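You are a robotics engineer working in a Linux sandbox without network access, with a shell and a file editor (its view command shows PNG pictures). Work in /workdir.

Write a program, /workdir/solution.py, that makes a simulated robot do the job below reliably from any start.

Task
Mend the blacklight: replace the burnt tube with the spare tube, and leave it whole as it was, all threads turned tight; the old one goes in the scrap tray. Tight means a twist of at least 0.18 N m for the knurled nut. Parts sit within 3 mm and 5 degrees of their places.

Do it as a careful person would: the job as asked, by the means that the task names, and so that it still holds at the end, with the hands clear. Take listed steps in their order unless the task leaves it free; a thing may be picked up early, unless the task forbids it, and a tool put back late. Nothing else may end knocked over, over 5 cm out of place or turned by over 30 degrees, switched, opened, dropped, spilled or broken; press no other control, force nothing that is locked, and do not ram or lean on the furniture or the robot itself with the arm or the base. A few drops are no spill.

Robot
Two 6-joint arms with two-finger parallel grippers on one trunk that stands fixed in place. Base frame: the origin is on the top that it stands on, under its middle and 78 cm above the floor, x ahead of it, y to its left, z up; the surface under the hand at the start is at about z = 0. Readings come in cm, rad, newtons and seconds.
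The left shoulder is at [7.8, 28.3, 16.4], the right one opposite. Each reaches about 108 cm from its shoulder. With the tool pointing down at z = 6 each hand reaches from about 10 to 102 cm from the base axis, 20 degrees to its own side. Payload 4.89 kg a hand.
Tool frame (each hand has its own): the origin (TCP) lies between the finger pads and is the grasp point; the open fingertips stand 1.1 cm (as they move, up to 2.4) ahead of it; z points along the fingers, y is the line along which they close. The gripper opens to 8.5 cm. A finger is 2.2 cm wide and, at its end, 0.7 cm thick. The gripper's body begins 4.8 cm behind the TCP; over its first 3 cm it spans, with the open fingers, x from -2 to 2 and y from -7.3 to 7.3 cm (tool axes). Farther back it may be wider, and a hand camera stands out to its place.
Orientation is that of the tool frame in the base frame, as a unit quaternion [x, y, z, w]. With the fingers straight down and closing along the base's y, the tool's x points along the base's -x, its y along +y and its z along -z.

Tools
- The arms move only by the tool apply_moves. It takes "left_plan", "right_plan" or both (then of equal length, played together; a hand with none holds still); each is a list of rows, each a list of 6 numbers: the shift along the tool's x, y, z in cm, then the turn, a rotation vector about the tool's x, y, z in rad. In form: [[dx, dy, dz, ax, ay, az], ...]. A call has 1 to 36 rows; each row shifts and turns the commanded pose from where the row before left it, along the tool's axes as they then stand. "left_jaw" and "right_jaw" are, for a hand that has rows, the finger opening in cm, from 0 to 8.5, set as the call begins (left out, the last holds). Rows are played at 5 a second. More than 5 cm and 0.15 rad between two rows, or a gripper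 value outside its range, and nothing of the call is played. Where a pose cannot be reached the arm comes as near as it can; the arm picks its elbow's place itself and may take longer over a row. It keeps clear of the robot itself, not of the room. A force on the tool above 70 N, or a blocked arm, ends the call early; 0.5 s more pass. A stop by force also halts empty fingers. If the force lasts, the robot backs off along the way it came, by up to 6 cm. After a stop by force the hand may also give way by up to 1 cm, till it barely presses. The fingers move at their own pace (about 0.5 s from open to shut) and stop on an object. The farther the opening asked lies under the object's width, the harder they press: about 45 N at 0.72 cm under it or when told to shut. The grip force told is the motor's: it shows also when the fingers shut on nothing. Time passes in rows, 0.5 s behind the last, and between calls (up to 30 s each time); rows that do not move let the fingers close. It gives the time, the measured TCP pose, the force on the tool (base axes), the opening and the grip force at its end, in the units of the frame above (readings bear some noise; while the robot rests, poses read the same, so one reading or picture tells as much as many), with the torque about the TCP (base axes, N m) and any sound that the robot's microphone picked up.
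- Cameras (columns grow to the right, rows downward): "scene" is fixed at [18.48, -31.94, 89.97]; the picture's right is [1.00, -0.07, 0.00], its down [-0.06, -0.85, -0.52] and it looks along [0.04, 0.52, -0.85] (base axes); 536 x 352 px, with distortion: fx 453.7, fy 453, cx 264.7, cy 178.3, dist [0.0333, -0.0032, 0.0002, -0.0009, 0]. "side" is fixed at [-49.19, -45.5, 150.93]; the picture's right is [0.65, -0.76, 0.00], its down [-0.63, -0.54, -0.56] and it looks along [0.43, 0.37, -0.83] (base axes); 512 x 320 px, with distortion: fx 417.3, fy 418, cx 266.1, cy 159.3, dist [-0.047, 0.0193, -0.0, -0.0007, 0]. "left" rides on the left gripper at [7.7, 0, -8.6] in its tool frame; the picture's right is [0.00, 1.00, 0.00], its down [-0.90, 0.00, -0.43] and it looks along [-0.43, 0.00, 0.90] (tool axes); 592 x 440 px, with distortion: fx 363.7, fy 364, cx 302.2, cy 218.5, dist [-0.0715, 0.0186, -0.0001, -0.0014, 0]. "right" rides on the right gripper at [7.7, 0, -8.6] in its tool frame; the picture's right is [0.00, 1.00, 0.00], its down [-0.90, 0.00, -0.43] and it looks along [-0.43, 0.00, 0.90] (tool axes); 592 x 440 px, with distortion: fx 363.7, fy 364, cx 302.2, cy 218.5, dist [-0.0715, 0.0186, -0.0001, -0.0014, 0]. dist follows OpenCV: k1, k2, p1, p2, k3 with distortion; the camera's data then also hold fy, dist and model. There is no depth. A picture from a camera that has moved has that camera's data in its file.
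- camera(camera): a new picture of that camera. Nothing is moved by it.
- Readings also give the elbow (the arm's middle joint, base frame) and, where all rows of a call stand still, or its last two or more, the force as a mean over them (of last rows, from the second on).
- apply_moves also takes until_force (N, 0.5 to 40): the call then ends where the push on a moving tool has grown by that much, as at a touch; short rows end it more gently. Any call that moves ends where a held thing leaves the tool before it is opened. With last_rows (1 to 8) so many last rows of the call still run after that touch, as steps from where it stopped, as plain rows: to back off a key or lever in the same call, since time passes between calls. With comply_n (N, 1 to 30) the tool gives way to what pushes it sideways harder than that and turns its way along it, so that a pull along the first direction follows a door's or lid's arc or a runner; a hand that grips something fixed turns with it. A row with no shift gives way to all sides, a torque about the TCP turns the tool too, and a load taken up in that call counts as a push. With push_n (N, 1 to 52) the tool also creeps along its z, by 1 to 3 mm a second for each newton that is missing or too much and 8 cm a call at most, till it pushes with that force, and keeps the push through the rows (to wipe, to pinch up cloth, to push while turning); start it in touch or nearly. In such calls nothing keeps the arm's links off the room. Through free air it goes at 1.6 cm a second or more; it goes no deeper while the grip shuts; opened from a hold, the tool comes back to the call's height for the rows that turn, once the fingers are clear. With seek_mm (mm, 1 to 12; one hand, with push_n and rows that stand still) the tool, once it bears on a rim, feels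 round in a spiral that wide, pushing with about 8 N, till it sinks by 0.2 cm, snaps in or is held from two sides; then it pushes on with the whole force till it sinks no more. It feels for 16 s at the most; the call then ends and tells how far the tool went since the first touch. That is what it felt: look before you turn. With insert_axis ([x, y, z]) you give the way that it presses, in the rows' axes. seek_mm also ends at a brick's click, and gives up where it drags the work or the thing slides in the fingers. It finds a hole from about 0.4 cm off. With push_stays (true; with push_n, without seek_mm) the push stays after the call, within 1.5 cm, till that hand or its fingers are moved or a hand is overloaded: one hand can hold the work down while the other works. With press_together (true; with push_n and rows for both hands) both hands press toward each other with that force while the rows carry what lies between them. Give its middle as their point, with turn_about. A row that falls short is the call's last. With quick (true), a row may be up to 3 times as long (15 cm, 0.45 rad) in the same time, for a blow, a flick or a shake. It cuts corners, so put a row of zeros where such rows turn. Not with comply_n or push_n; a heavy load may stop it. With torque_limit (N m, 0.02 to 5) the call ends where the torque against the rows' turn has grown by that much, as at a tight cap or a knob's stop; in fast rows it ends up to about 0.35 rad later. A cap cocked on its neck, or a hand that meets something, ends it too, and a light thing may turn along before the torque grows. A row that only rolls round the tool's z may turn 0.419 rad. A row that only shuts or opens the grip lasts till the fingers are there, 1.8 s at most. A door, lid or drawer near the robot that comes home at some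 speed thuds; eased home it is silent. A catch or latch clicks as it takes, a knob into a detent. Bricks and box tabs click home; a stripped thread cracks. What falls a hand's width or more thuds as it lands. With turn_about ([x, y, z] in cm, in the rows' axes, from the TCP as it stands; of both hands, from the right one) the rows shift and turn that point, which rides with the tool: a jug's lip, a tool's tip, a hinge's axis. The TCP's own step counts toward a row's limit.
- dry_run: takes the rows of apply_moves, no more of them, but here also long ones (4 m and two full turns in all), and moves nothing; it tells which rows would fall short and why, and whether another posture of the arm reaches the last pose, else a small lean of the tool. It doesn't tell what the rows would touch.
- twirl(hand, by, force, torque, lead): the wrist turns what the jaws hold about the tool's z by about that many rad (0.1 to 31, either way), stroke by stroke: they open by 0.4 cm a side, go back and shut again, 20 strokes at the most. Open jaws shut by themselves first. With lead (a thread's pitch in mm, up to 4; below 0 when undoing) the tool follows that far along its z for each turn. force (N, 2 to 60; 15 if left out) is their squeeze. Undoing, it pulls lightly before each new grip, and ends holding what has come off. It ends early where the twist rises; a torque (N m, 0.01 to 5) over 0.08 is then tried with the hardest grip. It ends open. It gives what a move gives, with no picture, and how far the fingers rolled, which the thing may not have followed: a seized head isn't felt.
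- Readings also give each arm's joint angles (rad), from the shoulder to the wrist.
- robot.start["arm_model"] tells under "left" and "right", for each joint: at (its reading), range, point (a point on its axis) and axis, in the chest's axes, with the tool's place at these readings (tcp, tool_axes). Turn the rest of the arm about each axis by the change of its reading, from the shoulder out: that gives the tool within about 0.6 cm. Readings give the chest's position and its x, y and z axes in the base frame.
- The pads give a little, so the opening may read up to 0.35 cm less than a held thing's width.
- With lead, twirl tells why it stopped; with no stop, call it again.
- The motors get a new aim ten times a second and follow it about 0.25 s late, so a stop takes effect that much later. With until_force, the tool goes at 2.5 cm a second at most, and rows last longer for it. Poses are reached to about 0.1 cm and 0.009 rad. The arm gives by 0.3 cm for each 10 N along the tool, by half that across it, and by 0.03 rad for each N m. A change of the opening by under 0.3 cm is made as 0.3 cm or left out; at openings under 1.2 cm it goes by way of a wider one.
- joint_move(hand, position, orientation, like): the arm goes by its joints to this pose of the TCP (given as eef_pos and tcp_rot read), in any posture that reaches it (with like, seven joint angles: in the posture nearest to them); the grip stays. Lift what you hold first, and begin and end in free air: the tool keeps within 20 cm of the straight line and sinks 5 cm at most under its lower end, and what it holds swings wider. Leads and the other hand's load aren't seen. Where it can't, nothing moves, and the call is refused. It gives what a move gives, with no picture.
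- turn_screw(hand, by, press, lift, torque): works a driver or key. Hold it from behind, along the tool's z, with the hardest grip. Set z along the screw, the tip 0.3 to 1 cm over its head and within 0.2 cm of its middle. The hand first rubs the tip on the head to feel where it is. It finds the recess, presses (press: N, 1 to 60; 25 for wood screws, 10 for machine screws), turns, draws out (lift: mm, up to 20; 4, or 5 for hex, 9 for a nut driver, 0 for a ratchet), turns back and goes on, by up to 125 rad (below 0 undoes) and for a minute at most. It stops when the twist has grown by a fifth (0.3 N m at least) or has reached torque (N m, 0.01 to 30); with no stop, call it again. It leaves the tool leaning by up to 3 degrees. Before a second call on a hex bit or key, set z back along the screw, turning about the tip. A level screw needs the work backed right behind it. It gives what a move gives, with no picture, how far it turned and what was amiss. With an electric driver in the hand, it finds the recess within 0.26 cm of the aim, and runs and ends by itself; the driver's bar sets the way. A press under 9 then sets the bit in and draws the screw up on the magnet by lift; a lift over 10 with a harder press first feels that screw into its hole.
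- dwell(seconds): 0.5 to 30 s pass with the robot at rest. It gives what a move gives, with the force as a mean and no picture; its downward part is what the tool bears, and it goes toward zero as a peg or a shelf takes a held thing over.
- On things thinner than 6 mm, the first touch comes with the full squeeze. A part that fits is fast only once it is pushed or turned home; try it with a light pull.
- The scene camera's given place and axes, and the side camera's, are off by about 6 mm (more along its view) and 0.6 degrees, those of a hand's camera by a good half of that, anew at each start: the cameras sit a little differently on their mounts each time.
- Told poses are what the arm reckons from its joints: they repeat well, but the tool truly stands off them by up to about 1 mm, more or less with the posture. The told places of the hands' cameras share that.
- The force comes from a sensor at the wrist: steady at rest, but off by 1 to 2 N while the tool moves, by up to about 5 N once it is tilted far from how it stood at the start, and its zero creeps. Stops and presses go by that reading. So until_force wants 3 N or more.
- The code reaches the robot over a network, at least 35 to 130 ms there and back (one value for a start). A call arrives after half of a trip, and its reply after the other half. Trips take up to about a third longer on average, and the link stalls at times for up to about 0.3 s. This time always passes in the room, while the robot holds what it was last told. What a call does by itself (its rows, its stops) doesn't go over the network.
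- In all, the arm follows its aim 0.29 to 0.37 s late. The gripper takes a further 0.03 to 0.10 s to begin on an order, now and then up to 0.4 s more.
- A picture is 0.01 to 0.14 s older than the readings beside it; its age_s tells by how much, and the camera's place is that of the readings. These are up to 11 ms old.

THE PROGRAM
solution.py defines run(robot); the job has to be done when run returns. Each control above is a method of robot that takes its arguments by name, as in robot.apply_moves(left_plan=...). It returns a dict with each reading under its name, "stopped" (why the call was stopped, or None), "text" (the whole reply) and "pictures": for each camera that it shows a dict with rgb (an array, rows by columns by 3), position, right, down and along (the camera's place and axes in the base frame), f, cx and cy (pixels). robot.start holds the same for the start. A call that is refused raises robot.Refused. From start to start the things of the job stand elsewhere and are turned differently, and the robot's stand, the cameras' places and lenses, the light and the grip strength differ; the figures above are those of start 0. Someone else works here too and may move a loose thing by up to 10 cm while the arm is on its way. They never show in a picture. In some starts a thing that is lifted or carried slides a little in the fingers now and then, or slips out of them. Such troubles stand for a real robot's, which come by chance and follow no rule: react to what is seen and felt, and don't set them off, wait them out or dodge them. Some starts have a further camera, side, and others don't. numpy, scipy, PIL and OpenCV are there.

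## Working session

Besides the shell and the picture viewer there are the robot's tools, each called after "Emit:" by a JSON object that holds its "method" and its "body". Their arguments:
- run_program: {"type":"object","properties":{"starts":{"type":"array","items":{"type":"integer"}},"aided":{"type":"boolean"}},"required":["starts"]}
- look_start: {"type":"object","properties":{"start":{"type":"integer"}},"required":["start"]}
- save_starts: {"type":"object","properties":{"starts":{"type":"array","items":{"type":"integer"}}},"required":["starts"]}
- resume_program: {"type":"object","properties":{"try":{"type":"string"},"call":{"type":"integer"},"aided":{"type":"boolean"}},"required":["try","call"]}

Start 0 reads:
t: 0.0
left_eef_pos: [23.68, 30.82, 26.73]
left_tcp_rot: [0.0, 1.0, 0.001, 0.001]
left_contact_force: [-0.4, -0.1, 0.1]
left_torque: [0.02, -0.05, 0.0]
left_opening: 8.51
left_finger_force: 0.0
left_joint angles: [-0.129, -0.871, 0.0, 2.258, 1.389, 1.573, -0.129]
left_elbow: [-26.09, 37.09, 43.8]
right_eef_pos: [47.38, 2.73, 30.61]
right_tcp_rot: [0.0, 1.0, 0.0, 0.0]
right_contact_force: [0.0, -0.1, 0.1]
right_torque: [0.01, 0.0, 0.0]
right_opening: 8.51
right_finger_force: 0.2
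right_joint angles: [0.602, 0.246, 0.0, 1.398, 1.644, 1.571, 0.602]
right_elbow: [14.11, -35.59, 57.6]
chest position: [-0.02, 0.02, 16.4]
chest axes: [[1.0, 0.0, 0.0], [0.0, 1.0, 0.0], [0.0, 0.0, 1.0]]
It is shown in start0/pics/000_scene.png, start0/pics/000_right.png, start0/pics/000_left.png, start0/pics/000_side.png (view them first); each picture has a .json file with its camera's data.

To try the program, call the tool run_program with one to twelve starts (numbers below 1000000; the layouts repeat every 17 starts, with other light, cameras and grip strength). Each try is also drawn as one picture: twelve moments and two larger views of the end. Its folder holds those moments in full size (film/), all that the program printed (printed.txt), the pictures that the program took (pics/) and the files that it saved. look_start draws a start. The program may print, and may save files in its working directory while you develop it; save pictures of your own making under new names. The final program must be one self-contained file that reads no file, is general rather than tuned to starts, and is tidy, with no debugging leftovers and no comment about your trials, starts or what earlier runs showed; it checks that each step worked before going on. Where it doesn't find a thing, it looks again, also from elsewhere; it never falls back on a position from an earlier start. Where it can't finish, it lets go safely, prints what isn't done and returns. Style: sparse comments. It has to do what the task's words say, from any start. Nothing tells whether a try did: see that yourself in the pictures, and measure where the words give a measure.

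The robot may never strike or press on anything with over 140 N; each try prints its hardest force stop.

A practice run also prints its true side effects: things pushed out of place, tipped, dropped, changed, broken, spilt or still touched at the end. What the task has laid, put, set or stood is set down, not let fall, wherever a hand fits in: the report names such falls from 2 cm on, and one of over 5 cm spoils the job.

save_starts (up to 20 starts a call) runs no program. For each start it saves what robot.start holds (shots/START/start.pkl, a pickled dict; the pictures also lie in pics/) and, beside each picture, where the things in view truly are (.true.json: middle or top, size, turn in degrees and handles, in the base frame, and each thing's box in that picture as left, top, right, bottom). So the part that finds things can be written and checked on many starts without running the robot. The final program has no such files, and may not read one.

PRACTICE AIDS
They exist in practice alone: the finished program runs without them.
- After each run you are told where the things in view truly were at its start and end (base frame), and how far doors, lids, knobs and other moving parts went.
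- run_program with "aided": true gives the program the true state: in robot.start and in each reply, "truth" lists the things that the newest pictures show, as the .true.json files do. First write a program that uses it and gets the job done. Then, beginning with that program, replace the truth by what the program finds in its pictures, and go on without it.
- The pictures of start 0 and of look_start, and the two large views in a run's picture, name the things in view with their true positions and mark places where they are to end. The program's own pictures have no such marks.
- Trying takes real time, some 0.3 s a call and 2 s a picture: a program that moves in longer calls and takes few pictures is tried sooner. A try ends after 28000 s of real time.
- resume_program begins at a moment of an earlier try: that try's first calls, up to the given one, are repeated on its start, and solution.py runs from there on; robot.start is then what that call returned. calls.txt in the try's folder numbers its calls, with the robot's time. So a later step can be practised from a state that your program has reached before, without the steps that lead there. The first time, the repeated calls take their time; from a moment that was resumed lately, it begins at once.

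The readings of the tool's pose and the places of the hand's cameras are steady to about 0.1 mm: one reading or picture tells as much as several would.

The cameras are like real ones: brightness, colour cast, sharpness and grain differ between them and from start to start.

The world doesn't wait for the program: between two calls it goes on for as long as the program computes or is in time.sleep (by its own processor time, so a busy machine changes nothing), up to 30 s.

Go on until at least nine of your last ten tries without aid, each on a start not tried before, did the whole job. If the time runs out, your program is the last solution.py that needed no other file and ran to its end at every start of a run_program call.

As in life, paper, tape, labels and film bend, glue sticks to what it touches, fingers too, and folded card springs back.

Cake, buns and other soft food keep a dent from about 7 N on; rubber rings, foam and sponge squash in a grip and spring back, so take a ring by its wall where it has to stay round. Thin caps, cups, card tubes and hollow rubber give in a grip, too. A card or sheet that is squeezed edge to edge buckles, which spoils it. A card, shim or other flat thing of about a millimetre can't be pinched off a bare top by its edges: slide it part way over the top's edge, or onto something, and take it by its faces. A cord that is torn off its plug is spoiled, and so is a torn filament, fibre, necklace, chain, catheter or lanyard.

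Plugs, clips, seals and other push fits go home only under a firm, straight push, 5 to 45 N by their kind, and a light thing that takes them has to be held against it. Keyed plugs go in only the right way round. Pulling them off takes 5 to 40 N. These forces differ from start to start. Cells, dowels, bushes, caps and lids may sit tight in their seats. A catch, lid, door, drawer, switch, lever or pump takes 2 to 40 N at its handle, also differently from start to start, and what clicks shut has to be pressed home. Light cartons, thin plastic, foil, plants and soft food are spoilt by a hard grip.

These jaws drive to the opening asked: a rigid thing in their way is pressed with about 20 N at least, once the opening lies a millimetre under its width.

```bash
cd /workdir; ls -laR . | head -50; cat start0/pics/*.json; nproc; free -g; python3 -c "import numpy, scipy, cv2, PIL; print(numpy.__version__, scipy.__version__, cv2.__version__, PIL.__version__)"; python3 --version
```

```text
.:
total 16
drwxr-xr-x  4 agent agent 4096 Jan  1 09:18 .
drwxr-xr-x 22 root  root  4096 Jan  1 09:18 ..
drwxr-xr-x  2 agent agent 4096 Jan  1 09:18 pics
drwxr-xr-x  3 agent agent 4096 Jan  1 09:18 start0

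./pics:
total 8
drwxr-xr-x 2 agent agent 4096 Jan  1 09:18 .
drwxr-xr-x 4 agent agent 4096 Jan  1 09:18 ..

./start0:
total 12
drwxr-xr-x 3 agent agent 4096 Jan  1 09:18 .
drwxr-xr-x 4 agent agent 4096 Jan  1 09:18 ..
drwxr-xr-x 2 agent agent 4096 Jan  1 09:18 pics

./start0/pics:
total 1088
drwxr-xr-x 2 agent agent   4096 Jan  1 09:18 .
drwxr-xr-x 3 agent agent   4096 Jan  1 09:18 ..
-rw-r--r-- 1 agent agent    272 Jan  1  1970 000_left.json
-rw-r--r-- 1 agent agent 297985 Jan  1  1970 000_left.png
-rw-r--r-- 1 agent agent    272 Jan  1  1970 000_right.json
-rw-r--r-- 1 agent agent 296678 Jan  1  1970 000_right.png
-rw-r--r-- 1 agent agent    274 Jan  1  1970 000_scene.json
-rw-r--r-- 1 agent agent 260508 Jan  1  1970 000_scene.png
-rw-r--r-- 1 agent agent    271 Jan  1  1970 000_side.json
-rw-r--r-- 1 agent agent 227343 Jan  1  1970 000_side.png
{"position": [15.98, 30.74, 35.32], "right": [0.0006, 1.0, 0.0009], "down": [0.9012, -0.0009, 0.4335], "along": [0.4335, 0.0006, -0.9012], "f": 363.7, "cx": 302.2, "cy": 218.5, "fy": 364.0, "dist": [-0.0715, 0.0186, -0.0001, -0.0014, 0], "model": "radial", "age_s": 0.019}{"position": [39.71, 2.77, 39.28], "right": [0.0002, 1.0, -0.0006], "down": [0.9017, 0.0001, 0.4323], "along": [0.4323, -0.0007, -0.9017], "f": 363.7, "cx": 302.2, "cy": 218.5, "fy": 364.0, "dist": [-0.0715, 0.0186, -0.0001, -0.0014, 0], "model": "radial", "age_s": 0.025}{"position": [18.48, -31.94, 89.97], "right": [0.9974, -0.0715, 0.0], "down": [-0.061, -0.8502, -0.5229], "along": [0.0374, 0.5215, -0.8524], "f": 453.7, "cx": 264.7, "cy": 178.3, "fy": 453.0, "dist": [0.0333, -0.0032, 0.0002, -0.0009, 0], "model": "radial", "age_s": 0.034}{"position": [-49.19, -45.5, 150.93], "right": [0.6528, -0.7576, 0.0], "down": [-0.6258, -0.5392, -0.5636], "along": [0.427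, 0.3679, -0.826], "f": 417.3, "cx": 266.1, "cy": 159.3, "fy": 418.0, "dist": [-0.047, 0.0193, -0.0, -0.0007, 0], "model": "radial", "age_s": 0.034}2
               total        used        free      shared  buff/cache   available
Mem:               3           0           3           0           0           3
Swap:              0           0           0
2.3.5 1.16.1 4.12.0 12.3.0
Python 3.13.15
```

View /workdir/start0/pics/000_scene.png

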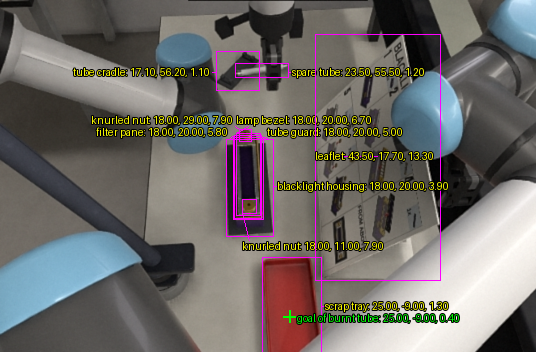

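View /workdir/start0/pics/000_right.png

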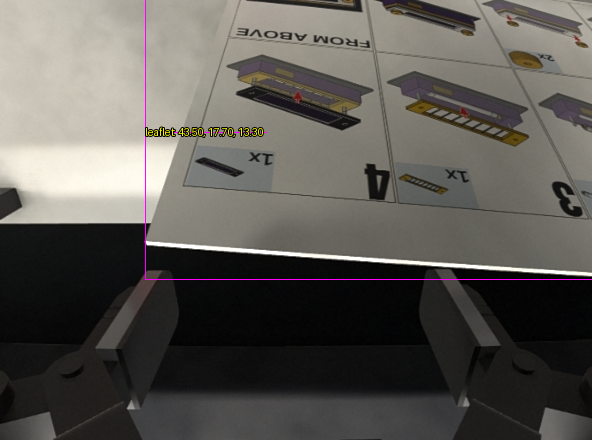

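View /workdir/start0/pics/000_left.png

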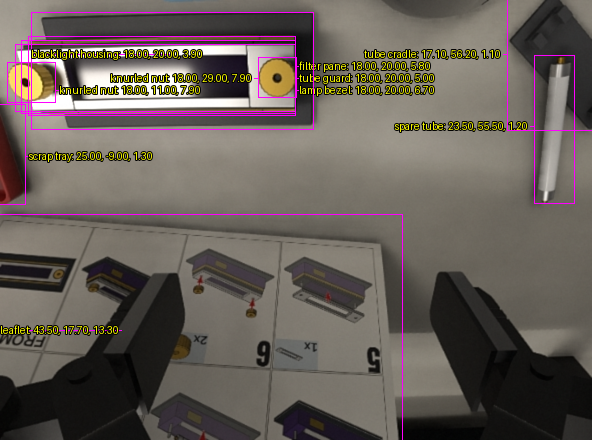

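View /workdir/start0/pics/000_side.png

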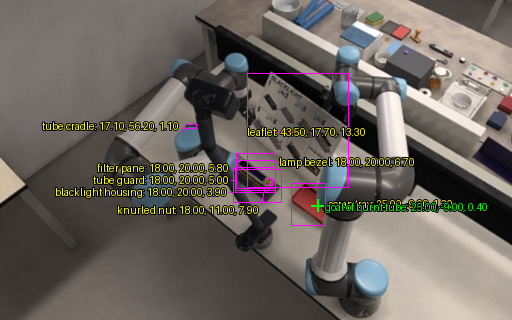

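Emit:
{"method": "save_starts", "body": {"starts": [0,1,2,3,4,5,6,7,8,9,10,11,12,13,14,15,16]}}

```text
shots/0: start.pkl, pics/000_scene.true.json, pics/000_right.true.json, pics/000_left.true.json, pics/000_side.true.json
shots/1: start.pkl, pics/000_scene.true.json, pics/000_right.true.json, pics/000_left.true.json, pics/000_side.true.json
shots/2: start.pkl, pics/000_scene.true.json, pics/000_right.true.json, pics/000_left.true.json, pics/000_side.true.json
shots/3: start.pkl, pics/000_scene.true.json, pics/000_right.true.json, pics/000_left.true.json, pics/000_side.true.json
shots/4: start.pkl, pics/000_scene.true.json, pics/000_right.true.json, pics/000_left.true.json, pics/000_side.true.json
shots/5: start.pkl, pics/000_scene.true.json, pics/000_right.true.json, pics/000_left.true.json, pics/000_side.true.json
shots/6: start.pkl, pics/000_scene.true.json, pics/000_right.true.json, pics/000_left.true.json, pics/000_side.true.json
shots/7: start.pkl, pics/000_scene.true.json, pics/000_right.true.json, pics/000_left.true.json, pics/000_side.true.json
shots/8: start.pkl, pics/000_scene.true.json, pics/000_right.true.json, pics/000_left.true.json, pics/000_side.true.json
shots/9: start.pkl, pics/000_scene.true.json, pics/000_right.true.json, pics/000_left.true.json, pics/000_side.true.json
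shots/10: start.pkl, pics/000_scene.true.json, pics/000_right.true.json, pics/000_left.true.json, pics/000_side.true.json
shots/11: start.pkl, pics/000_scene.true.json, pics/000_right.true.json, pics/000_left.true.json, pics/000_side.true.json
shots/12: start.pkl, pics/000_scene.true.json, pics/000_right.true.json, pics/000_left.true.json, pics/000_side.true.json
shots/13: start.pkl, pics/000_scene.true.json, pics/000_right.true.json, pics/000_left.true.json, pics/000_side.true.json
shots/14: start.pkl, pics/000_scene.true.json, pics/000_right.true.json, pics/000_left.true.json, pics/000_side.true.json
shots/15: start.pkl, pics/000_scene.true.json, pics/000_right.true.json, pics/000_left.true.json, pics/000_side.true.json
shots/16: start.pkl, pics/000_scene.true.json, pics/000_right.true.json, pics/000_left.true.json, pics/000_side.true.json
```

```bash
cd /workdir; ls shots/0 shots/0/pics; cat shots/0/pics/000_scene.true.json; echo; python3 -c "
import pickle
d=pickle.load(open('shots/0/start.pkl','rb'))
for k,v in d.items():
    if k=='pictures':
        for c,p in v.items():
            print(c,{a:(b if a!='rgb' else b.shape) for a,b in p.items()})
    else: print(k,repr(v))
"
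```

```text
shots/0:
pics
start.pkl

shots/0/pics:
000_left.json
000_left.png
000_left.true.json
000_right.json
000_right.png
000_right.true.json
000_scene.json
000_scene.png
000_scene.true.json
000_side.json
000_side.png
000_side.true.json
{"time_s": 0.0, "things": [{"name": "tube guard", "centre": [18.0, 20.0, 5.0], "size": [20.4, 5.6, 0.8], "yaw": -90.0, "tilt": 0, "foot_top_z": [4.6, 5.4], "box": [233, 137, 263, 219]}, {"name": "filter pane", "centre": [18.0, 20.0, 5.8], "size": [20.4, 5.0, 0.9], "yaw": -90.0, "tilt": 0, "foot_top_z": [5.4, 6.3], "box": [234, 135, 261, 218]}, {"name": "lamp bezel", "centre": [18.0, 20.0, 6.7], "size": [20.4, 4.4, 0.8], "yaw": -90.0, "tilt": 0, "foot_top_z": [6.3, 7.1], "box": [236, 133, 260, 215]}, {"name": "spare tube", "centre": [23.5, 55.5, 1.2], "size": [14.6, 1.6, 1.6], "yaw": -169.0, "tilt": 5, "foot_top_z": [-0.1, 2.4], "box": [235, 63, 288, 77]}, {"name": "knurled nut", "centre": [18.0, 29.0, 7.9], "size": [2.6, 2.6, 1.6], "yaw": -90.0, "tilt": 0, "foot_top_z": [7.1, 8.7], "box": [239, 129, 251, 141]}, {"name": "knurled nut", "centre": [18.0, 11.0, 7.9], "size": [2.6, 2.6, 1.6], "yaw": -90.0, "tilt": 0, "foot_top_z": [7.1, 8.7], "box": [242, 199, 256, 213]}, {"name": "scrap", "top": [25.0, -9.0, 0.4], "size": [20.2, 9.2], "yaw": -90.0}, {"name": "leaflet", "centre": [43.5, 17.7, 13.3], "size": [42.0, 19.3, 26.5], "yaw": -95.0, "tilt": 0, "foot_top_z": [0.0, 26.5], "box": [315, 34, 440, 280]}, {"name": "blacklight housing", "centre": [18.0, 20.0, 3.9], "size": [23.6, 9.6, 7.7], "yaw": -90.0, "tilt": 0, "foot_top_z": [0.0, 7.7], "box": [226, 139, 273, 236]}, {"name": "tube cradle", "centre": [17.1, 56.2, 1.1], "size": [13.0, 5.0, 2.1], "yaw": -128.0, "tilt": 0, "foot_top_z": [0.0, 2.1], "box": [216, 51, 259, 90]}, {"name": "scrap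 tray", "centre": [25.0, -9.0, 1.3], "size": [21.0, 10.0, 2.6], "yaw": -90.0, "tilt": 0, "foot_top_z": [0.0, 2.6], "box": [262, 257, 321, 357]}]}
stopped None
text 't: 0.0\nleft_eef_pos: [23.68, 30.82, 26.73]\nleft_tcp_rot: [0.0, 1.0, 0.001, 0.001]\nleft_contact_force: [-0.4, -0.1, 0.1]\nleft_torque: [0.02, -0.05, 0.0]\nleft_opening: 8.51\nleft_finger_force: 0.0\nleft_joint angles: [-0.129, -0.871, 0.0, 2.258, 1.389, 1.573, -0.129]\nleft_elbow: [-26.09, 37.09, 43.8]\nright_eef_pos: [47.38, 2.73, 30.61]\nright_tcp_rot: [0.0, 1.0, 0.0, 0.0]\nright_contact_force: [0.0, -0.1, 0.1]\nright_torque: [0.01, 0.0, 0.0]\nright_opening: 8.51\nright_finger_force: 0.2\nright_joint angles: [0.602, 0.246, 0.0, 1.398, 1.644, 1.571, 0.602]\nright_elbow: [14.11, -35.59, 57.6]\nchest position: [-0.02, 0.02, 16.4]\nchest axes: [[1.0, 0.0, 0.0], [0.0, 1.0, 0.0], [0.0, 0.0, 1.0]]'
t 0.0
left_eef_pos [23.68, 30.82, 26.73]
left_tcp_rot [0.0, 1.0, 0.001, 0.001]
left_contact_force [-0.4, -0.1, 0.1]
left_torque [0.02, -0.05, 0.0]
left_opening 8.51
left_finger_force 0.0
left_joint angles [-0.129, -0.871, 0.0, 2.258, 1.389, 1.573, -0.129]
left_elbow [-26.09, 37.09, 43.8]
right_eef_pos [47.38, 2.73, 30.61]
right_tcp_rot [0.0, 1.0, 0.0, 0.0]
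right_contact_force [0.0, -0.1, 0.1]
right_torque [0.01, 0.0, 0.0]
right_opening 8.51
right_finger_force 0.2
right_joint angles [0.602, 0.246, 0.0, 1.398, 1.644, 1.571, 0.602]
right_elbow [14.11, -35.59, 57.6]
chest position [-0.02, 0.02, 16.4]
chest axes [[1.0, 0.0, 0.0], [0.0, 1.0, 0.0], [0.0, 0.0, 1.0]]
scene {'position': array([ 18.48, -31.94,  89.97]), 'right': array([ 0.9974, -0.0715,  0.    ]), 'down': array([-0.061 , -0.8502, -0.5229]), 'along': array([ 0.0374,  0.5215, -0.8524]), 'f': 453.7, 'cx': 264.7, 'cy': 178.3, 'fy': 453.0, 'dist': array([ 0.0333, -0.0032,  0.0002, -0.0009,  0.    ]), 'model': 'radial', 'age_s': 0.034, 'rgb': (352, 536, 3)}
right {'position': array([39.71,  2.77, 39.28]), 'right': array([ 2.e-04,  1.e+00, -6.e-04]), 'down': array([9.017e-01, 1.000e-04, 4.323e-01]), 'along': array([ 4.323e-01, -7.000e-04, -9.017e-01]), 'f': 363.7, 'cx': 302.2, 'cy': 218.5, 'fy': 364.0, 'dist': array([-0.0715,  0.0186, -0.0001, -0.0014,  0.    ]), 'model': 'radial', 'age_s': 0.025, 'rgb': (440, 592, 3)}
left {'position': array([15.98, 30.74, 35.32]), 'right': array([6.e-04, 1.e+00, 9.e-04]), 'down': array([ 9.012e-01, -9.000e-04,  4.335e-01]), 'along': array([ 4.335e-01,  6.000e-04, -9.012e-01]), 'f': 363.7, 'cx': 302.2, 'cy': 218.5, 'fy': 364.0, 'dist': array([-0.0715,  0.0186, -0.0001, -0.0014,  0.    ]), 'model': 'radial', 'age_s': 0.019, 'rgb': (440, 592, 3)}
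side {'position': array([-49.19, -45.5 , 150.93]), 'right': array([ 0.6528, -0.7576,  0.    ]), 'down': array([-0.6258, -0.5392, -0.5636]), 'along': array([ 0.427 ,  0.3679, -0.826 ]), 'f': 417.3, 'cx': 266.1, 'cy': 159.3, 'fy': 418.0, 'dist': array([-0.047 ,  0.0193, -0.    , -0.0007,  0.    ]), 'model': 'radial', 'age_s': 0.034, 'rgb': (320, 512, 3)}
arm_model {'left': {'at': [-0.12846, -0.87074, 0.00017, 2.25846, 1.38981, 1.57219, -0.12846], 'range': [[-2.96706, 2.96706], [-1.65806, 1.95477], [0.0, 0.0], [0.03491, 2.86234], [-1.15192, 4.76475], [-2.96706, 2.96706], [-3.05433, 3.05433]], 'point': [[6.0, 42.0, 0.0], [7.77, 28.31, 0.0], [7.77, 28.31, 0.0], [-26.15, 37.14, 27.38], [12.08, 42.08, 34.52], [13.71, 29.48, 34.52], [23.64, 30.78, 24.54]], 'axis': [[0.0, 0.0, -1.0], [-0.1281, 0.9918, 0.0], [0.0, 0.0, 0.0], [-0.1281, 0.9918, 0.0], [0.1281, -0.9918, 0.0], [0.9918, 0.1281, 0.0021], [-0.0019, -0.0017, 1.0]], 'slides': [False, False, False, False, False, False, False], 'tcp': [23.67, 30.81, 10.34], 'tool_axes': [[-1.0, 0.0001, -0.0019], [0.0001, 1.0, 0.0017], [0.0019, 0.0017, -1.0]]}, 'right': {'at': [0.60249, 0.24539, 0.0, 1.39749, 1.64358, 1.57097, 0.60214], 'range': [[-2.96706, 2.96706], [-1.65806, 1.95477], [0.0, 0.0], [0.03491, 2.86234], [-1.15192, 4.76475], [-2.96706, 2.96706], [-3.05433, 3.05433]], 'point': [[6.0, -42.0, 0.0], [-1.82, -30.63, 0.0], [-1.82, -30.63, 0.0], [14.11, -35.57, 41.23], [46.33, -13.42, 38.4], [39.13, -2.95, 38.4], [47.38, 2.72, 28.41]], 'axis': [[0.0, 0.0, 1.0], [-0.5667, 0.8239, 0.0], [0.0, 0.0, 0.0], [-0.5667, 0.8239, 0.0], [0.5667, -0.8239, 0.0], [-0.824, -0.5667, -0.0005], [0.0006, 0.0001, -1.0]], 'slides': [False, False, False, False, False, False, False], 'tcp': [47.38, 2.72, 14.2], 'tool_axes': [[-1.0, -0.0004, -0.0006], [-0.0004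, 1.0, 0.0001], [0.0006, 0.0001, -1.0]]}}
```

```bash
cd /workdir; cat > showtruth.py <<'E'
import json,glob,pickle,sys
for s in map(int,sys.argv[1:]):
    d=pickle.load(open(f'shots/{s}/start.pkl','rb'))
    print('== start',s,'L',d['left_eef_pos'],d['left_tcp_rot'],'R',d['right_eef_pos'],d['right_tcp_rot'],'chest',d['chest position'],list(d['pictures']), 'scene',d['pictures']['scene']['position'])
    seen={}
    for f in glob.glob(f'shots/{s}/pics/*.true.json'):
        for t in json.load(open(f))['things']:
            k=(t['name'],tuple(t.get('centre',t.get('top'))))
            seen[k]=t
    for k in sorted(seen):
        t=seen[k]
        print('   ',t['name'],k[1],t['size'],t['yaw'],t.get('tilt'),t.get('foot_top_z'),{a:b for a,b in t.items() if a not in('name','centre','top','size','yaw','tilt','foot_top_z','box')})
E
python3 showtruth.py 0 1 2 3 4 5 6 7 8 9 10 11 12 13 14 15 16
```

```text
== start 0 L [23.68, 30.82, 26.73] [0.0, 1.0, 0.001, 0.001] R [47.38, 2.73, 30.61] [0.0, 1.0, 0.0, 0.0] chest [-0.02, 0.02, 16.4] ['scene', 'right', 'left', 'side'] scene [ 18.48 -31.94  89.97]
    blacklight housing (18.0, 20.0, 3.9) [23.6, 9.6, 7.7] -90.0 0 [0.0, 7.7] {}
    filter pane (18.0, 20.0, 5.8) [20.4, 5.0, 0.9] -90.0 0 [5.4, 6.3] {}
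    knurled nut (18.0, 11.0, 7.9) [2.6, 2.6, 1.6] -90.0 0 [7.1, 8.7] {}
    knurled nut (18.0, 29.0, 7.9) [2.6, 2.6, 1.6] -90.0 0 [7.1, 8.7] {}
    lamp bezel (18.0, 20.0, 6.7) [20.4, 4.4, 0.8] -90.0 0 [6.3, 7.1] {}
    leaflet (43.5, 17.7, 13.3) [42.0, 19.3, 26.5] -95.0 0 [0.0, 26.5] {}
    scrap (25.0, -9.0, 0.4) [20.2, 9.2] -90.0 None None {}
    scrap tray (25.0, -9.0, 1.3) [21.0, 10.0, 2.6] -90.0 0 [0.0, 2.6] {}
    spare tube (23.5, 55.5, 1.2) [14.6, 1.6, 1.6] -169.0 5 [-0.1, 2.4] {}
    tube cradle (17.1, 56.2, 1.1) [13.0, 5.0, 2.1] -128.0 0 [0.0, 2.1] {}
    tube guard (18.0, 20.0, 5.0) [20.4, 5.6, 0.8] -90.0 0 [4.6, 5.4] {}
== start 1 L [57.35, 32.6, 30.07] [-0.001, 1.0, 0.0, 0.001] R [62.61, -23.2, 29.44] [0.0, 1.0, 0.0, 0.001] chest [-0.0, -0.01, 16.41] ['scene', 'right', 'left', 'side'] scene [-10.12   0.25  83.33]
    filter pane (13.0, 5.0, 5.8) [20.4, 5.0, 0.9] -90.0 0 [5.4, 6.3] {}
    knurled nut (13.0, -4.0, 7.9) [2.6, 2.6, 1.6] -90.0 0 [7.1, 8.7] {}
    knurled nut (13.0, 14.0, 7.9) [2.6, 2.6, 1.6] -90.0 0 [7.1, 8.7] {}
    lamp bezel (13.0, 5.0, 6.7) [20.4, 4.4, 0.8] -90.0 0 [6.3, 7.1] {}
    leaflet (39.1, -4.9, 13.3) [42.0, 19.3, 26.5] -96.0 0 [0.0, 26.5] {}
    scrap (20.0, -24.0, 0.4) [20.2, 9.2] -90.0 None None {}
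    spare tube (24.8, 26.2, 1.2) [14.6, 1.6, 1.6] -41.0 3 [0.0, 2.4] {}
    tube guard (13.0, 5.0, 5.0) [20.4, 5.6, 0.8] -90.0 0 [4.6, 5.4] {}
== start 2 L [60.3, 25.45, 25.74] [0.0, 1.0, 0.0, 0.0] R [64.2, -25.32, 25.34] [0.0, 1.0, 0.0, 0.0] chest [-0.0, 0.0, 16.4] ['scene', 'right', 'left', 'side'] scene [123.83 -14.17  96.39]
    filter pane (18.0, 5.0, 5.8) [20.4, 5.0, 0.9] -90.0 0 [5.4, 6.3] {}
    knurled nut (18.0, -4.0, 7.9) [2.6, 2.6, 1.6] -90.0 0 [7.1, 8.7] {}
    knurled nut (18.0, 14.0, 7.9) [2.6, 2.6, 1.6] -90.0 0 [7.1, 8.7] {}
    lamp bezel (18.0, 5.0, 6.7) [20.4, 4.4, 0.8] -90.0 0 [6.3, 7.1] {}
    leaflet (44.1, 11.7, 13.3) [42.0, 19.3, 26.5] -90.0 0 [0.0, 26.5] {}
    scrap (25.0, -24.0, 0.4) [20.2, 9.2] -90.0 None None {}
    spare tube (16.4, 29.8, 0.8) [14.6, 1.6, 1.6] 141.0 0 [0.0, 1.6] {}
    tube guard (18.0, 5.0, 5.0) [20.4, 5.6, 0.8] -90.0 0 [4.6, 5.4] {}
== start 3 L [45.34, 14.01, 28.31] [0.001, 1.0, 0.0, 0.002] R [60.35, -41.36, 29.54] [0.0, 1.0, 0.0, 0.0] chest [0.01, 0.0, 16.38] ['scene', 'right', 'left', 'side'] scene [-9.14 -1.36 84.28]
    blacklight housing (18.0, 0.0, 3.9) [23.6, 9.6, 7.7] -90.0 0 [0.0, 7.7] {}
    filter pane (18.0, 0.0, 5.8) [20.4, 5.0, 0.9] -90.0 0 [5.4, 6.3] {}
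    knurled nut (18.0, -9.0, 7.9) [2.6, 2.6, 1.6] -90.0 0 [7.1, 8.7] {}
    knurled nut (18.0, 9.0, 7.9) [2.6, 2.6, 1.6] -90.0 0 [7.1, 8.7] {}
    lamp bezel (18.0, 0.0, 6.7) [20.4, 4.4, 0.8] -90.0 0 [6.3, 7.1] {}
    leaflet (44.3, 1.6, 13.3) [42.0, 19.3, 26.5] -82.0 0 [0.0, 26.5] {}
    scrap (25.0, -29.0, 0.4) [20.2, 9.2] -90.0 None None {}
    spare tube (23.6, 30.1, 1.1) [14.6, 1.6, 1.6] -176.0 3 [0.0, 2.3] {}
    tube cradle (16.3, 30.0, 1.1) [13.0, 5.0, 2.1] -115.0 0 [0.0, 2.1] {}
    tube guard (18.0, 0.0, 5.0) [20.4, 5.6, 0.8] -90.0 0 [4.6, 5.4] {}
== start 4 L [46.6, 8.97, 28.59] [0.0, 1.0, 0.0, 0.0] R [62.75, -36.72, 29.69] [-0.001, 1.0, -0.001, 0.0] chest [-0.01, -0.01, 16.41] ['scene', 'right', 'left', 'side'] scene [ 30.7  -78.34  75.56]
    blacklight housing (18.0, 0.0, 3.9) [23.6, 9.6, 7.7] -90.0 0 [0.0, 7.7] {}
    filter pane (18.0, 0.0, 5.8) [20.4, 5.0, 0.9] -90.0 0 [5.4, 6.3] {}
    knurled nut (18.0, -9.0, 7.9) [2.6, 2.6, 1.6] -90.0 0 [7.1, 8.7] {}
    knurled nut (18.0, 9.0, 7.9) [2.6, 2.6, 1.6] -90.0 0 [7.1, 8.7] {}
    lamp bezel (18.0, 0.0, 6.7) [20.4, 4.4, 0.8] -90.0 0 [6.3, 7.1] {}
    leaflet (42.1, 9.7, 13.3) [42.0, 19.3, 26.5] -94.0 0 [0.0, 26.5] {}
    scrap (25.0, -29.0, 0.4) [20.2, 9.2] -90.0 None None {}
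    spare tube (13.2, 21.4, 0.8) [14.6, 1.6, 1.6] -125.0 0 [0.0, 1.6] {}
    tube cradle (26.0, 28.0, 1.1) [13.0, 5.0, 2.1] -90.0 0 [0.0, 2.1] {}
    tube guard (18.0, 0.0, 5.0) [20.4, 5.6, 0.8] -90.0 0 [4.6, 5.4] {}
== start 5 L [55.6, 32.95, 34.6] [0.0, 1.0, 0.0, 0.001] R [53.63, -16.44, 34.62] [0.0, 1.0, 0.0, 0.0] chest [-0.0, -0.0, 16.4] ['scene', 'right', 'left', 'side'] scene [-9.93  1.39 83.6 ]
    filter pane (13.0, 5.0, 5.8) [20.4, 5.0, 0.9] -90.0 0 [5.4, 6.3] {}
    knurled nut (13.0, -4.0, 7.9) [2.6, 2.6, 1.6] -90.0 0 [7.1, 8.7] {}
    knurled nut (13.0, 14.0, 7.9) [2.6, 2.6, 1.6] -90.0 0 [7.1, 8.7] {}
    lamp bezel (13.0, 5.0, 6.7) [20.4, 4.4, 0.8] -90.0 0 [6.3, 7.1] {}
    leaflet (36.8, 10.3, 13.3) [42.0, 19.3, 26.5] -93.0 0 [0.0, 26.5] {}
    scrap (20.0, -24.0, 0.4) [20.2, 9.2] -90.0 None None {}
    spare tube (8.1, 26.4, 0.8) [14.6, 1.6, 1.6] 12.0 0 [0.0, 1.6] {}
    tube guard (13.0, 5.0, 5.0) [20.4, 5.6, 0.8] -90.0 0 [4.6, 5.4] {}
== start 6 L [30.7, 77.96, 29.55] [0.0, 1.0, 0.001, 0.0] R [65.34, -28.18, 27.16] [0.0, 1.0, 0.0, 0.0] chest [-0.0, 0.01, 16.4] ['scene', 'right', 'left', 'side'] scene [-10.5    2.    83.31]
    filter pane (13.0, 15.0, 5.8) [20.4, 5.0, 0.9] -90.0 0 [5.4, 6.3] {}
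    knurled nut (13.0, 6.0, 7.9) [2.6, 2.6, 1.6] -90.0 0 [7.1, 8.7] {}
    knurled nut (13.0, 24.0, 7.9) [2.6, 2.6, 1.6] -90.0 0 [7.1, 8.7] {}
    lamp bezel (13.0, 15.0, 6.7) [20.4, 4.4, 0.8] -90.0 0 [6.3, 7.1] {}
    scrap (20.0, -14.0, 0.4) [20.2, 9.2] -90.0 None None {}
    spare tube (25.7, 51.0, 0.8) [14.6, 1.6, 1.6] -88.0 0 [0.0, 1.6] {}
    tube guard (13.0, 15.0, 5.0) [20.4, 5.6, 0.8] -90.0 0 [4.6, 5.4] {}
== start 7 L [54.5, 13.32, 33.66] [0.0, 1.0, 0.0, 0.0] R [59.28, -51.92, 27.41] [-0.002, 1.0, 0.0, 0.0] chest [-0.01, 0.0, 16.42] ['scene', 'right', 'left', 'side'] scene [ 97.2  -43.6   72.88]
    filter pane (13.0, 0.0, 5.8) [20.4, 5.0, 0.9] -90.0 0 [5.4, 6.3] {}
    knurled nut (13.0, -9.0, 7.9) [2.6, 2.6, 1.6] -90.0 0 [7.1, 8.7] {}
    knurled nut (13.0, 9.0, 7.9) [2.6, 2.6, 1.6] -90.0 0 [7.1, 8.7] {}
    lamp bezel (13.0, 0.0, 6.7) [20.4, 4.4, 0.8] -90.0 0 [6.3, 7.1] {}
    leaflet (38.6, -1.2, 13.3) [42.0, 19.3, 26.5] -84.0 0 [0.0, 26.5] {}
    spare tube (17.6, 16.7, 0.8) [14.6, 1.6, 1.6] -170.0 0 [0.0, 1.6] {}
    tube guard (13.0, 0.0, 5.0) [20.4, 5.6, 0.8] -90.0 0 [4.6, 5.4] {}
== start 8 L [46.71, 60.36, 32.29] [0.003, 1.0, 0.003, -0.001] R [47.37, 2.64, 29.58] [0.0, 1.0, 0.0, 0.0] chest [0.01, -0.0, 16.41] ['scene', 'right', 'left', 'side'] scene [100.26  12.71 122.25]
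    blacklight housing (18.0, 15.0, 3.9) [23.6, 9.6, 7.7] -90.0 0 [0.0, 7.7] {}
    filter pane (18.0, 15.0, 5.8) [20.4, 5.0, 0.9] -90.0 0 [5.4, 6.3] {}
    knurled nut (18.0, 6.0, 7.9) [2.6, 2.6, 1.6] -90.0 0 [7.1, 8.7] {}
    knurled nut (18.0, 24.0, 7.9) [2.6, 2.6, 1.6] -90.0 0 [7.1, 8.7] {}
    lamp bezel (18.0, 15.0, 6.7) [20.4, 4.4, 0.8] -90.0 0 [6.3, 7.1] {}
    leaflet (43.6, 15.2, 13.3) [42.0, 19.3, 26.5] -93.0 0 [0.0, 26.5] {}
    scrap (25.0, -14.0, 0.4) [20.2, 9.2] -90.0 None None {}
    scrap tray (25.0, -14.0, 1.3) [21.0, 10.0, 2.6] -90.0 0 [0.0, 2.6] {}
    spare tube (18.5, 43.0, 0.8) [14.6, 1.6, 1.6] 81.0 0 [0.0, 1.6] {}
    tube cradle (26.0, 43.0, 1.1) [13.0, 5.0, 2.1] -90.0 0 [0.0, 2.1] {}
    tube guard (18.0, 15.0, 5.0) [20.4, 5.6, 0.8] -90.0 0 [4.6, 5.4] {}
== start 9 L [54.6, 34.81, 27.0] [0.0, 1.0, 0.0, 0.0] R [66.75, -26.38, 27.5] [0.0, 1.0, 0.001, 0.001] chest [0.0, 0.01, 16.41] ['scene', 'right', 'left', 'side'] scene [-34.53 -58.97 113.31]
    filter pane (13.0, 5.0, 5.8) [20.4, 5.0, 0.9] -90.0 0 [5.4, 6.3] {}
    knurled nut (13.0, -4.0, 7.9) [2.6, 2.6, 1.6] -90.0 0 [7.1, 8.7] {}
    knurled nut (13.0, 14.0, 7.9) [2.6, 2.6, 1.6] -90.0 0 [7.1, 8.7] {}
    lamp bezel (13.0, 5.0, 6.7) [20.4, 4.4, 0.8] -90.0 0 [6.3, 7.1] {}
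    leaflet (37.4, 7.4, 13.3) [42.0, 19.3, 26.5] -93.0 0 [0.0, 26.5] {}
    scrap (20.0, -24.0, 0.4) [20.2, 9.2] -90.0 None None {}
    spare tube (9.3, 29.6, 0.8) [14.6, 1.6, 1.6] -13.0 0 [0.0, 1.6] {}
    tube cradle (21.0, 33.0, 1.1) [13.0, 5.0, 2.1] -90.0 0 [0.0, 2.1] {}
    tube guard (13.0, 5.0, 5.0) [20.4, 5.6, 0.8] -90.0 0 [4.6, 5.4] {}
== start 10 L [42.77, 57.45, 31.07] [0.0, 1.0, 0.0, 0.0] R [65.35, -28.19, 27.18] [0.0, 1.0, 0.0, 0.0] chest [0.0, 0.01, 16.4] ['scene', 'right', 'left', 'side'] scene [-33.   -48.03  73.99]
    filter pane (13.0, 15.0, 5.8) [20.4, 5.0, 0.9] -90.0 0 [5.4, 6.3] {}
    knurled nut (13.0, 6.0, 7.9) [2.6, 2.6, 1.6] -90.0 0 [7.1, 8.7] {}
    knurled nut (13.0, 24.0, 7.9) [2.6, 2.6, 1.6] -90.0 0 [7.1, 8.7] {}
    lamp bezel (13.0, 15.0, 6.7) [20.4, 4.4, 0.8] -90.0 0 [6.3, 7.1] {}
    leaflet (36.6, 21.8, 13.3) [42.0, 19.3, 26.5] -91.0 0 [0.0, 26.5] {}
    scrap (20.0, -14.0, 0.4) [20.2, 9.2] -90.0 None None {}
    spare tube (3.2, 21.4, 0.8) [14.6, 1.6, 1.6] 90.0 0 [0.0, 1.6] {}
    tube cradle (21.0, 43.0, 1.1) [13.0, 5.0, 2.1] -90.0 0 [0.0, 2.1] {}
    tube guard (13.0, 15.0, 5.0) [20.4, 5.6, 0.8] -90.0 0 [4.6, 5.4] {}
== start 11 L [60.03, 13.9, 31.19] [0.0, 1.0, 0.0, 0.0] R [60.87, -31.95, 30.34] [0.0, 1.0, 0.0, -0.001] chest [0.01, -0.01, 16.38] ['scene', 'right', 'left', 'side'] scene [-32.66  41.41  65.28]
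    filter pane (18.0, 0.0, 5.8) [20.4, 5.0, 0.9] -90.0 0 [5.4, 6.3] {}
    knurled nut (18.0, -9.0, 7.9) [2.6, 2.6, 1.6] -90.0 0 [7.1, 8.7] {}
    knurled nut (18.0, 9.0, 7.9) [2.6, 2.6, 1.6] -90.0 0 [7.1, 8.7] {}
    lamp bezel (18.0, 0.0, 6.7) [20.4, 4.4, 0.8] -90.0 0 [6.3, 7.1] {}
    leaflet (43.4, -10.4, 13.3) [42.0, 19.3, 26.5] -84.0 0 [0.0, 26.5] {}
    scrap (25.0, -29.0, 0.4) [20.2, 9.2] -90.0 None None {}
    spare tube (15.8, 22.5, 0.8) [14.6, 1.6, 1.6] -46.0 0 [0.0, 1.6] {}
    tube guard (18.0, 0.0, 5.0) [20.4, 5.6, 0.8] -90.0 0 [4.6, 5.4] {}
== start 12 L [55.54, 7.91, 30.08] [0.0, 1.0, 0.0, 0.0] R [45.57, -32.74, 29.0] [-0.001, 1.0, 0.0, 0.0] chest [0.0, -0.01, 16.4] ['scene', 'right', 'left', 'side'] scene [ 23.3  -78.15  61.26]
    filter pane (18.0, 0.0, 5.8) [20.4, 5.0, 0.9] -90.0 0 [5.4, 6.3] {}
    knurled nut (18.0, -9.0, 7.9) [2.6, 2.6, 1.6] -90.0 0 [7.1, 8.7] {}
    knurled nut (18.0, 9.0, 7.9) [2.6, 2.6, 1.6] -90.0 0 [7.1, 8.7] {}
    lamp bezel (18.0, 0.0, 6.7) [20.4, 4.4, 0.8] -90.0 0 [6.3, 7.1] {}
    leaflet (45.3, -0.3, 13.3) [42.0, 19.3, 26.5] -84.0 0 [0.0, 26.5] {}
    scrap (25.0, -29.0, 0.4) [20.2, 9.2] -90.0 None None {}
    scrap tray (25.0, -29.0, 1.3) [21.0, 10.0, 2.6] -90.0 0 [0.0, 2.6] {}
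    spare tube (17.1, 25.2, 0.8) [14.6, 1.6, 1.6] -42.0 0 [0.0, 1.6] {}
    tube guard (18.0, 0.0, 5.0) [20.4, 5.6, 0.8] -90.0 0 [4.6, 5.4] {}
== start 13 L [46.8, -8.01, 35.99] [0.0, 1.0, 0.0, 0.0] R [42.99, -61.97, 33.9] [-0.002, 1.0, -0.001, 0.001] chest [0.01, -0.01, 16.4] ['scene', 'right', 'left', 'side'] scene [87.47 20.49 69.76]
    blacklight housing (18.0, -10.0, 3.9) [23.6, 9.6, 7.7] -90.0 0 [0.0, 7.7] {}
    filter pane (18.0, -10.0, 5.8) [20.4, 5.0, 0.9] -90.0 0 [5.4, 6.3] {}
    knurled nut (18.0, -19.0, 7.9) [2.6, 2.6, 1.6] -90.0 0 [7.1, 8.7] {}
    knurled nut (18.0, -1.0, 7.9) [2.6, 2.6, 1.6] -90.0 0 [7.1, 8.7] {}
    lamp bezel (18.0, -10.0, 6.7) [20.4, 4.4, 0.8] -90.0 0 [6.3, 7.1] {}
    leaflet (42.6, -13.2, 13.3) [42.0, 19.3, 26.5] -87.0 0 [0.0, 26.5] {}
    scrap tray (25.0, -39.0, 1.3) [21.0, 10.0, 2.6] -90.0 0 [0.0, 2.6] {}
    spare tube (22.5, 19.1, 1.1) [14.6, 1.6, 1.6] 7.0 3 [0.0, 2.3] {}
    tube guard (18.0, -10.0, 5.0) [20.4, 5.6, 0.8] -90.0 0 [4.6, 5.4] {}
== start 14 L [51.53, 55.71, 28.07] [0.0, 1.0, 0.0, 0.0] R [56.09, -1.75, 30.8] [0.0, 1.0, 0.0, 0.0] chest [-0.01, 0.0, 16.41] ['scene', 'right', 'left', 'side'] scene [79.44 41.82 91.39]
    filter pane (18.0, 10.0, 5.8) [20.4, 5.0, 0.9] -90.0 0 [5.4, 6.3] {}
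    knurled nut (18.0, 1.0, 7.9) [2.6, 2.6, 1.6] -90.0 0 [7.1, 8.7] {}
    knurled nut (18.0, 19.0, 7.9) [2.6, 2.6, 1.6] -90.0 0 [7.1, 8.7] {}
    lamp bezel (18.0, 10.0, 6.7) [20.4, 4.4, 0.8] -90.0 0 [6.3, 7.1] {}
    leaflet (44.5, 10.2, 13.3) [42.0, 19.3, 26.5] -93.0 0 [0.0, 26.5] {}
    scrap (25.0, -19.0, 0.4) [20.2, 9.2] -90.0 None None {}
    spare tube (25.8, 34.9, 1.3) [14.6, 1.6, 1.6] -8.0 4 [0.0, 2.6] {}
    tube guard (18.0, 10.0, 5.0) [20.4, 5.6, 0.8] -90.0 0 [4.6, 5.4] {}
== start 15 L [47.25, -4.54, 29.28] [0.0, 1.0, 0.0, 0.0] R [42.59, -63.06, 34.76] [0.0, 1.0, 0.0, 0.001] chest [0.01, -0.01, 16.4] ['scene', 'right', 'left', 'side'] scene [ 79.06 -42.3   87.35]
    blacklight housing (18.0, -10.0, 3.9) [23.6, 9.6, 7.7] -90.0 0 [0.0, 7.7] {}
    filter pane (18.0, -10.0, 5.8) [20.4, 5.0, 0.9] -90.0 0 [5.4, 6.3] {}
    knurled nut (18.0, -19.0, 7.9) [2.6, 2.6, 1.6] -90.0 0 [7.1, 8.7] {}
    knurled nut (18.0, -1.0, 7.9) [2.6, 2.6, 1.6] -90.0 0 [7.1, 8.7] {}
    lamp bezel (18.0, -10.0, 6.7) [20.4, 4.4, 0.8] -90.0 0 [6.3, 7.1] {}
    leaflet (42.2, -13.7, 13.3) [42.0, 19.3, 26.5] -91.0 0 [0.0, 26.5] {}
    scrap (25.0, -39.0, 0.4) [20.2, 9.2] -90.0 None None {}
    spare tube (10.7, 8.5, 0.8) [14.6, 1.6, 1.6] 120.0 47 [-0.3, 1.9] {}
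    tube guard (18.0, -10.0, 5.0) [20.4, 5.6, 0.8] -90.0 0 [4.6, 5.4] {}
== start 16 L [55.55, 8.03, 34.28] [-0.001, 1.0, 0.0, -0.001] R [58.69, -49.22, 29.35] [0.0, 1.0, 0.0, 0.001] chest [-0.0, -0.01, 16.41] ['scene', 'right', 'left', 'side'] scene [-10.68  -0.83  82.98]
    filter pane (13.0, 0.0, 5.8) [20.4, 5.0, 0.9] -90.0 0 [5.4, 6.3] {}
    knurled nut (13.0, -9.0, 7.9) [2.6, 2.6, 1.6] -90.0 0 [7.1, 8.7] {}
    knurled nut (13.0, 9.0, 7.9) [2.6, 2.6, 1.6] -90.0 0 [7.1, 8.7] {}
    lamp bezel (13.0, 0.0, 6.7) [20.4, 4.4, 0.8] -90.0 0 [6.3, 7.1] {}
    leaflet (39.1, -3.8, 13.3) [42.0, 19.3, 26.5] -86.0 0 [0.0, 26.5] {}
    scrap (20.0, -29.0, 0.4) [20.2, 9.2] -90.0 None None {}
    spare tube (5.6, 19.5, 0.8) [14.6, 1.6, 1.6] -3.0 0 [0.0, 1.6] {}
    tube guard (13.0, 0.0, 5.0) [20.4, 5.6, 0.8] -90.0 0 [4.6, 5.4] {}
```

```bash
cd /workdir; mkdir -p v; cat > mont.py <<'E'
import sys,cv2,numpy as np
def mont(files,out,cols=3,scale=1.0,labels=None):
    ims=[cv2.imread(f) if isinstance(f,str) else f for f in files]
    h=max(i.shape[0] for i in ims);w=max(i.shape[1] for i in ims)
    rows=(len(ims)+cols-1)//cols
    M=np.zeros((rows*h,cols*w,3),np.uint8)
    for k,i in enumerate(ims):
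        i=i.copy()
        lab=labels[k] if labels else (files[k] if isinstance(files[k],str) else str(k))
        cv2.putText(i,lab[-40:],(4,14),0,0.45,(0,255,255),1)
        M[k//cols*h:k//cols*h+i.shape[0],k%cols*w:k%cols*w+i.shape[1]]=i
    if scale!=1: M=cv2.resize(M,None,fx=scale,fy=scale,interpolation=cv2.INTER_AREA if scale<1 else cv2.INTER_CUBIC)
    cv2.imwrite(out,M)
if __name__=='__main__':
    mont(sys.argv[4:],sys.argv[1],int(sys.argv[2]),float(sys.argv[3]))
E
python3 mont.py v/a.png 3 1 shots/{0,1,2,3,4,5,6,7,8}/pics/000_scene.png; python3 mont.py v/b.png 3 1 shots/{9,10,11,12,13,14,15,16}/pics/000_scene.png
```

```text
(no output)
```

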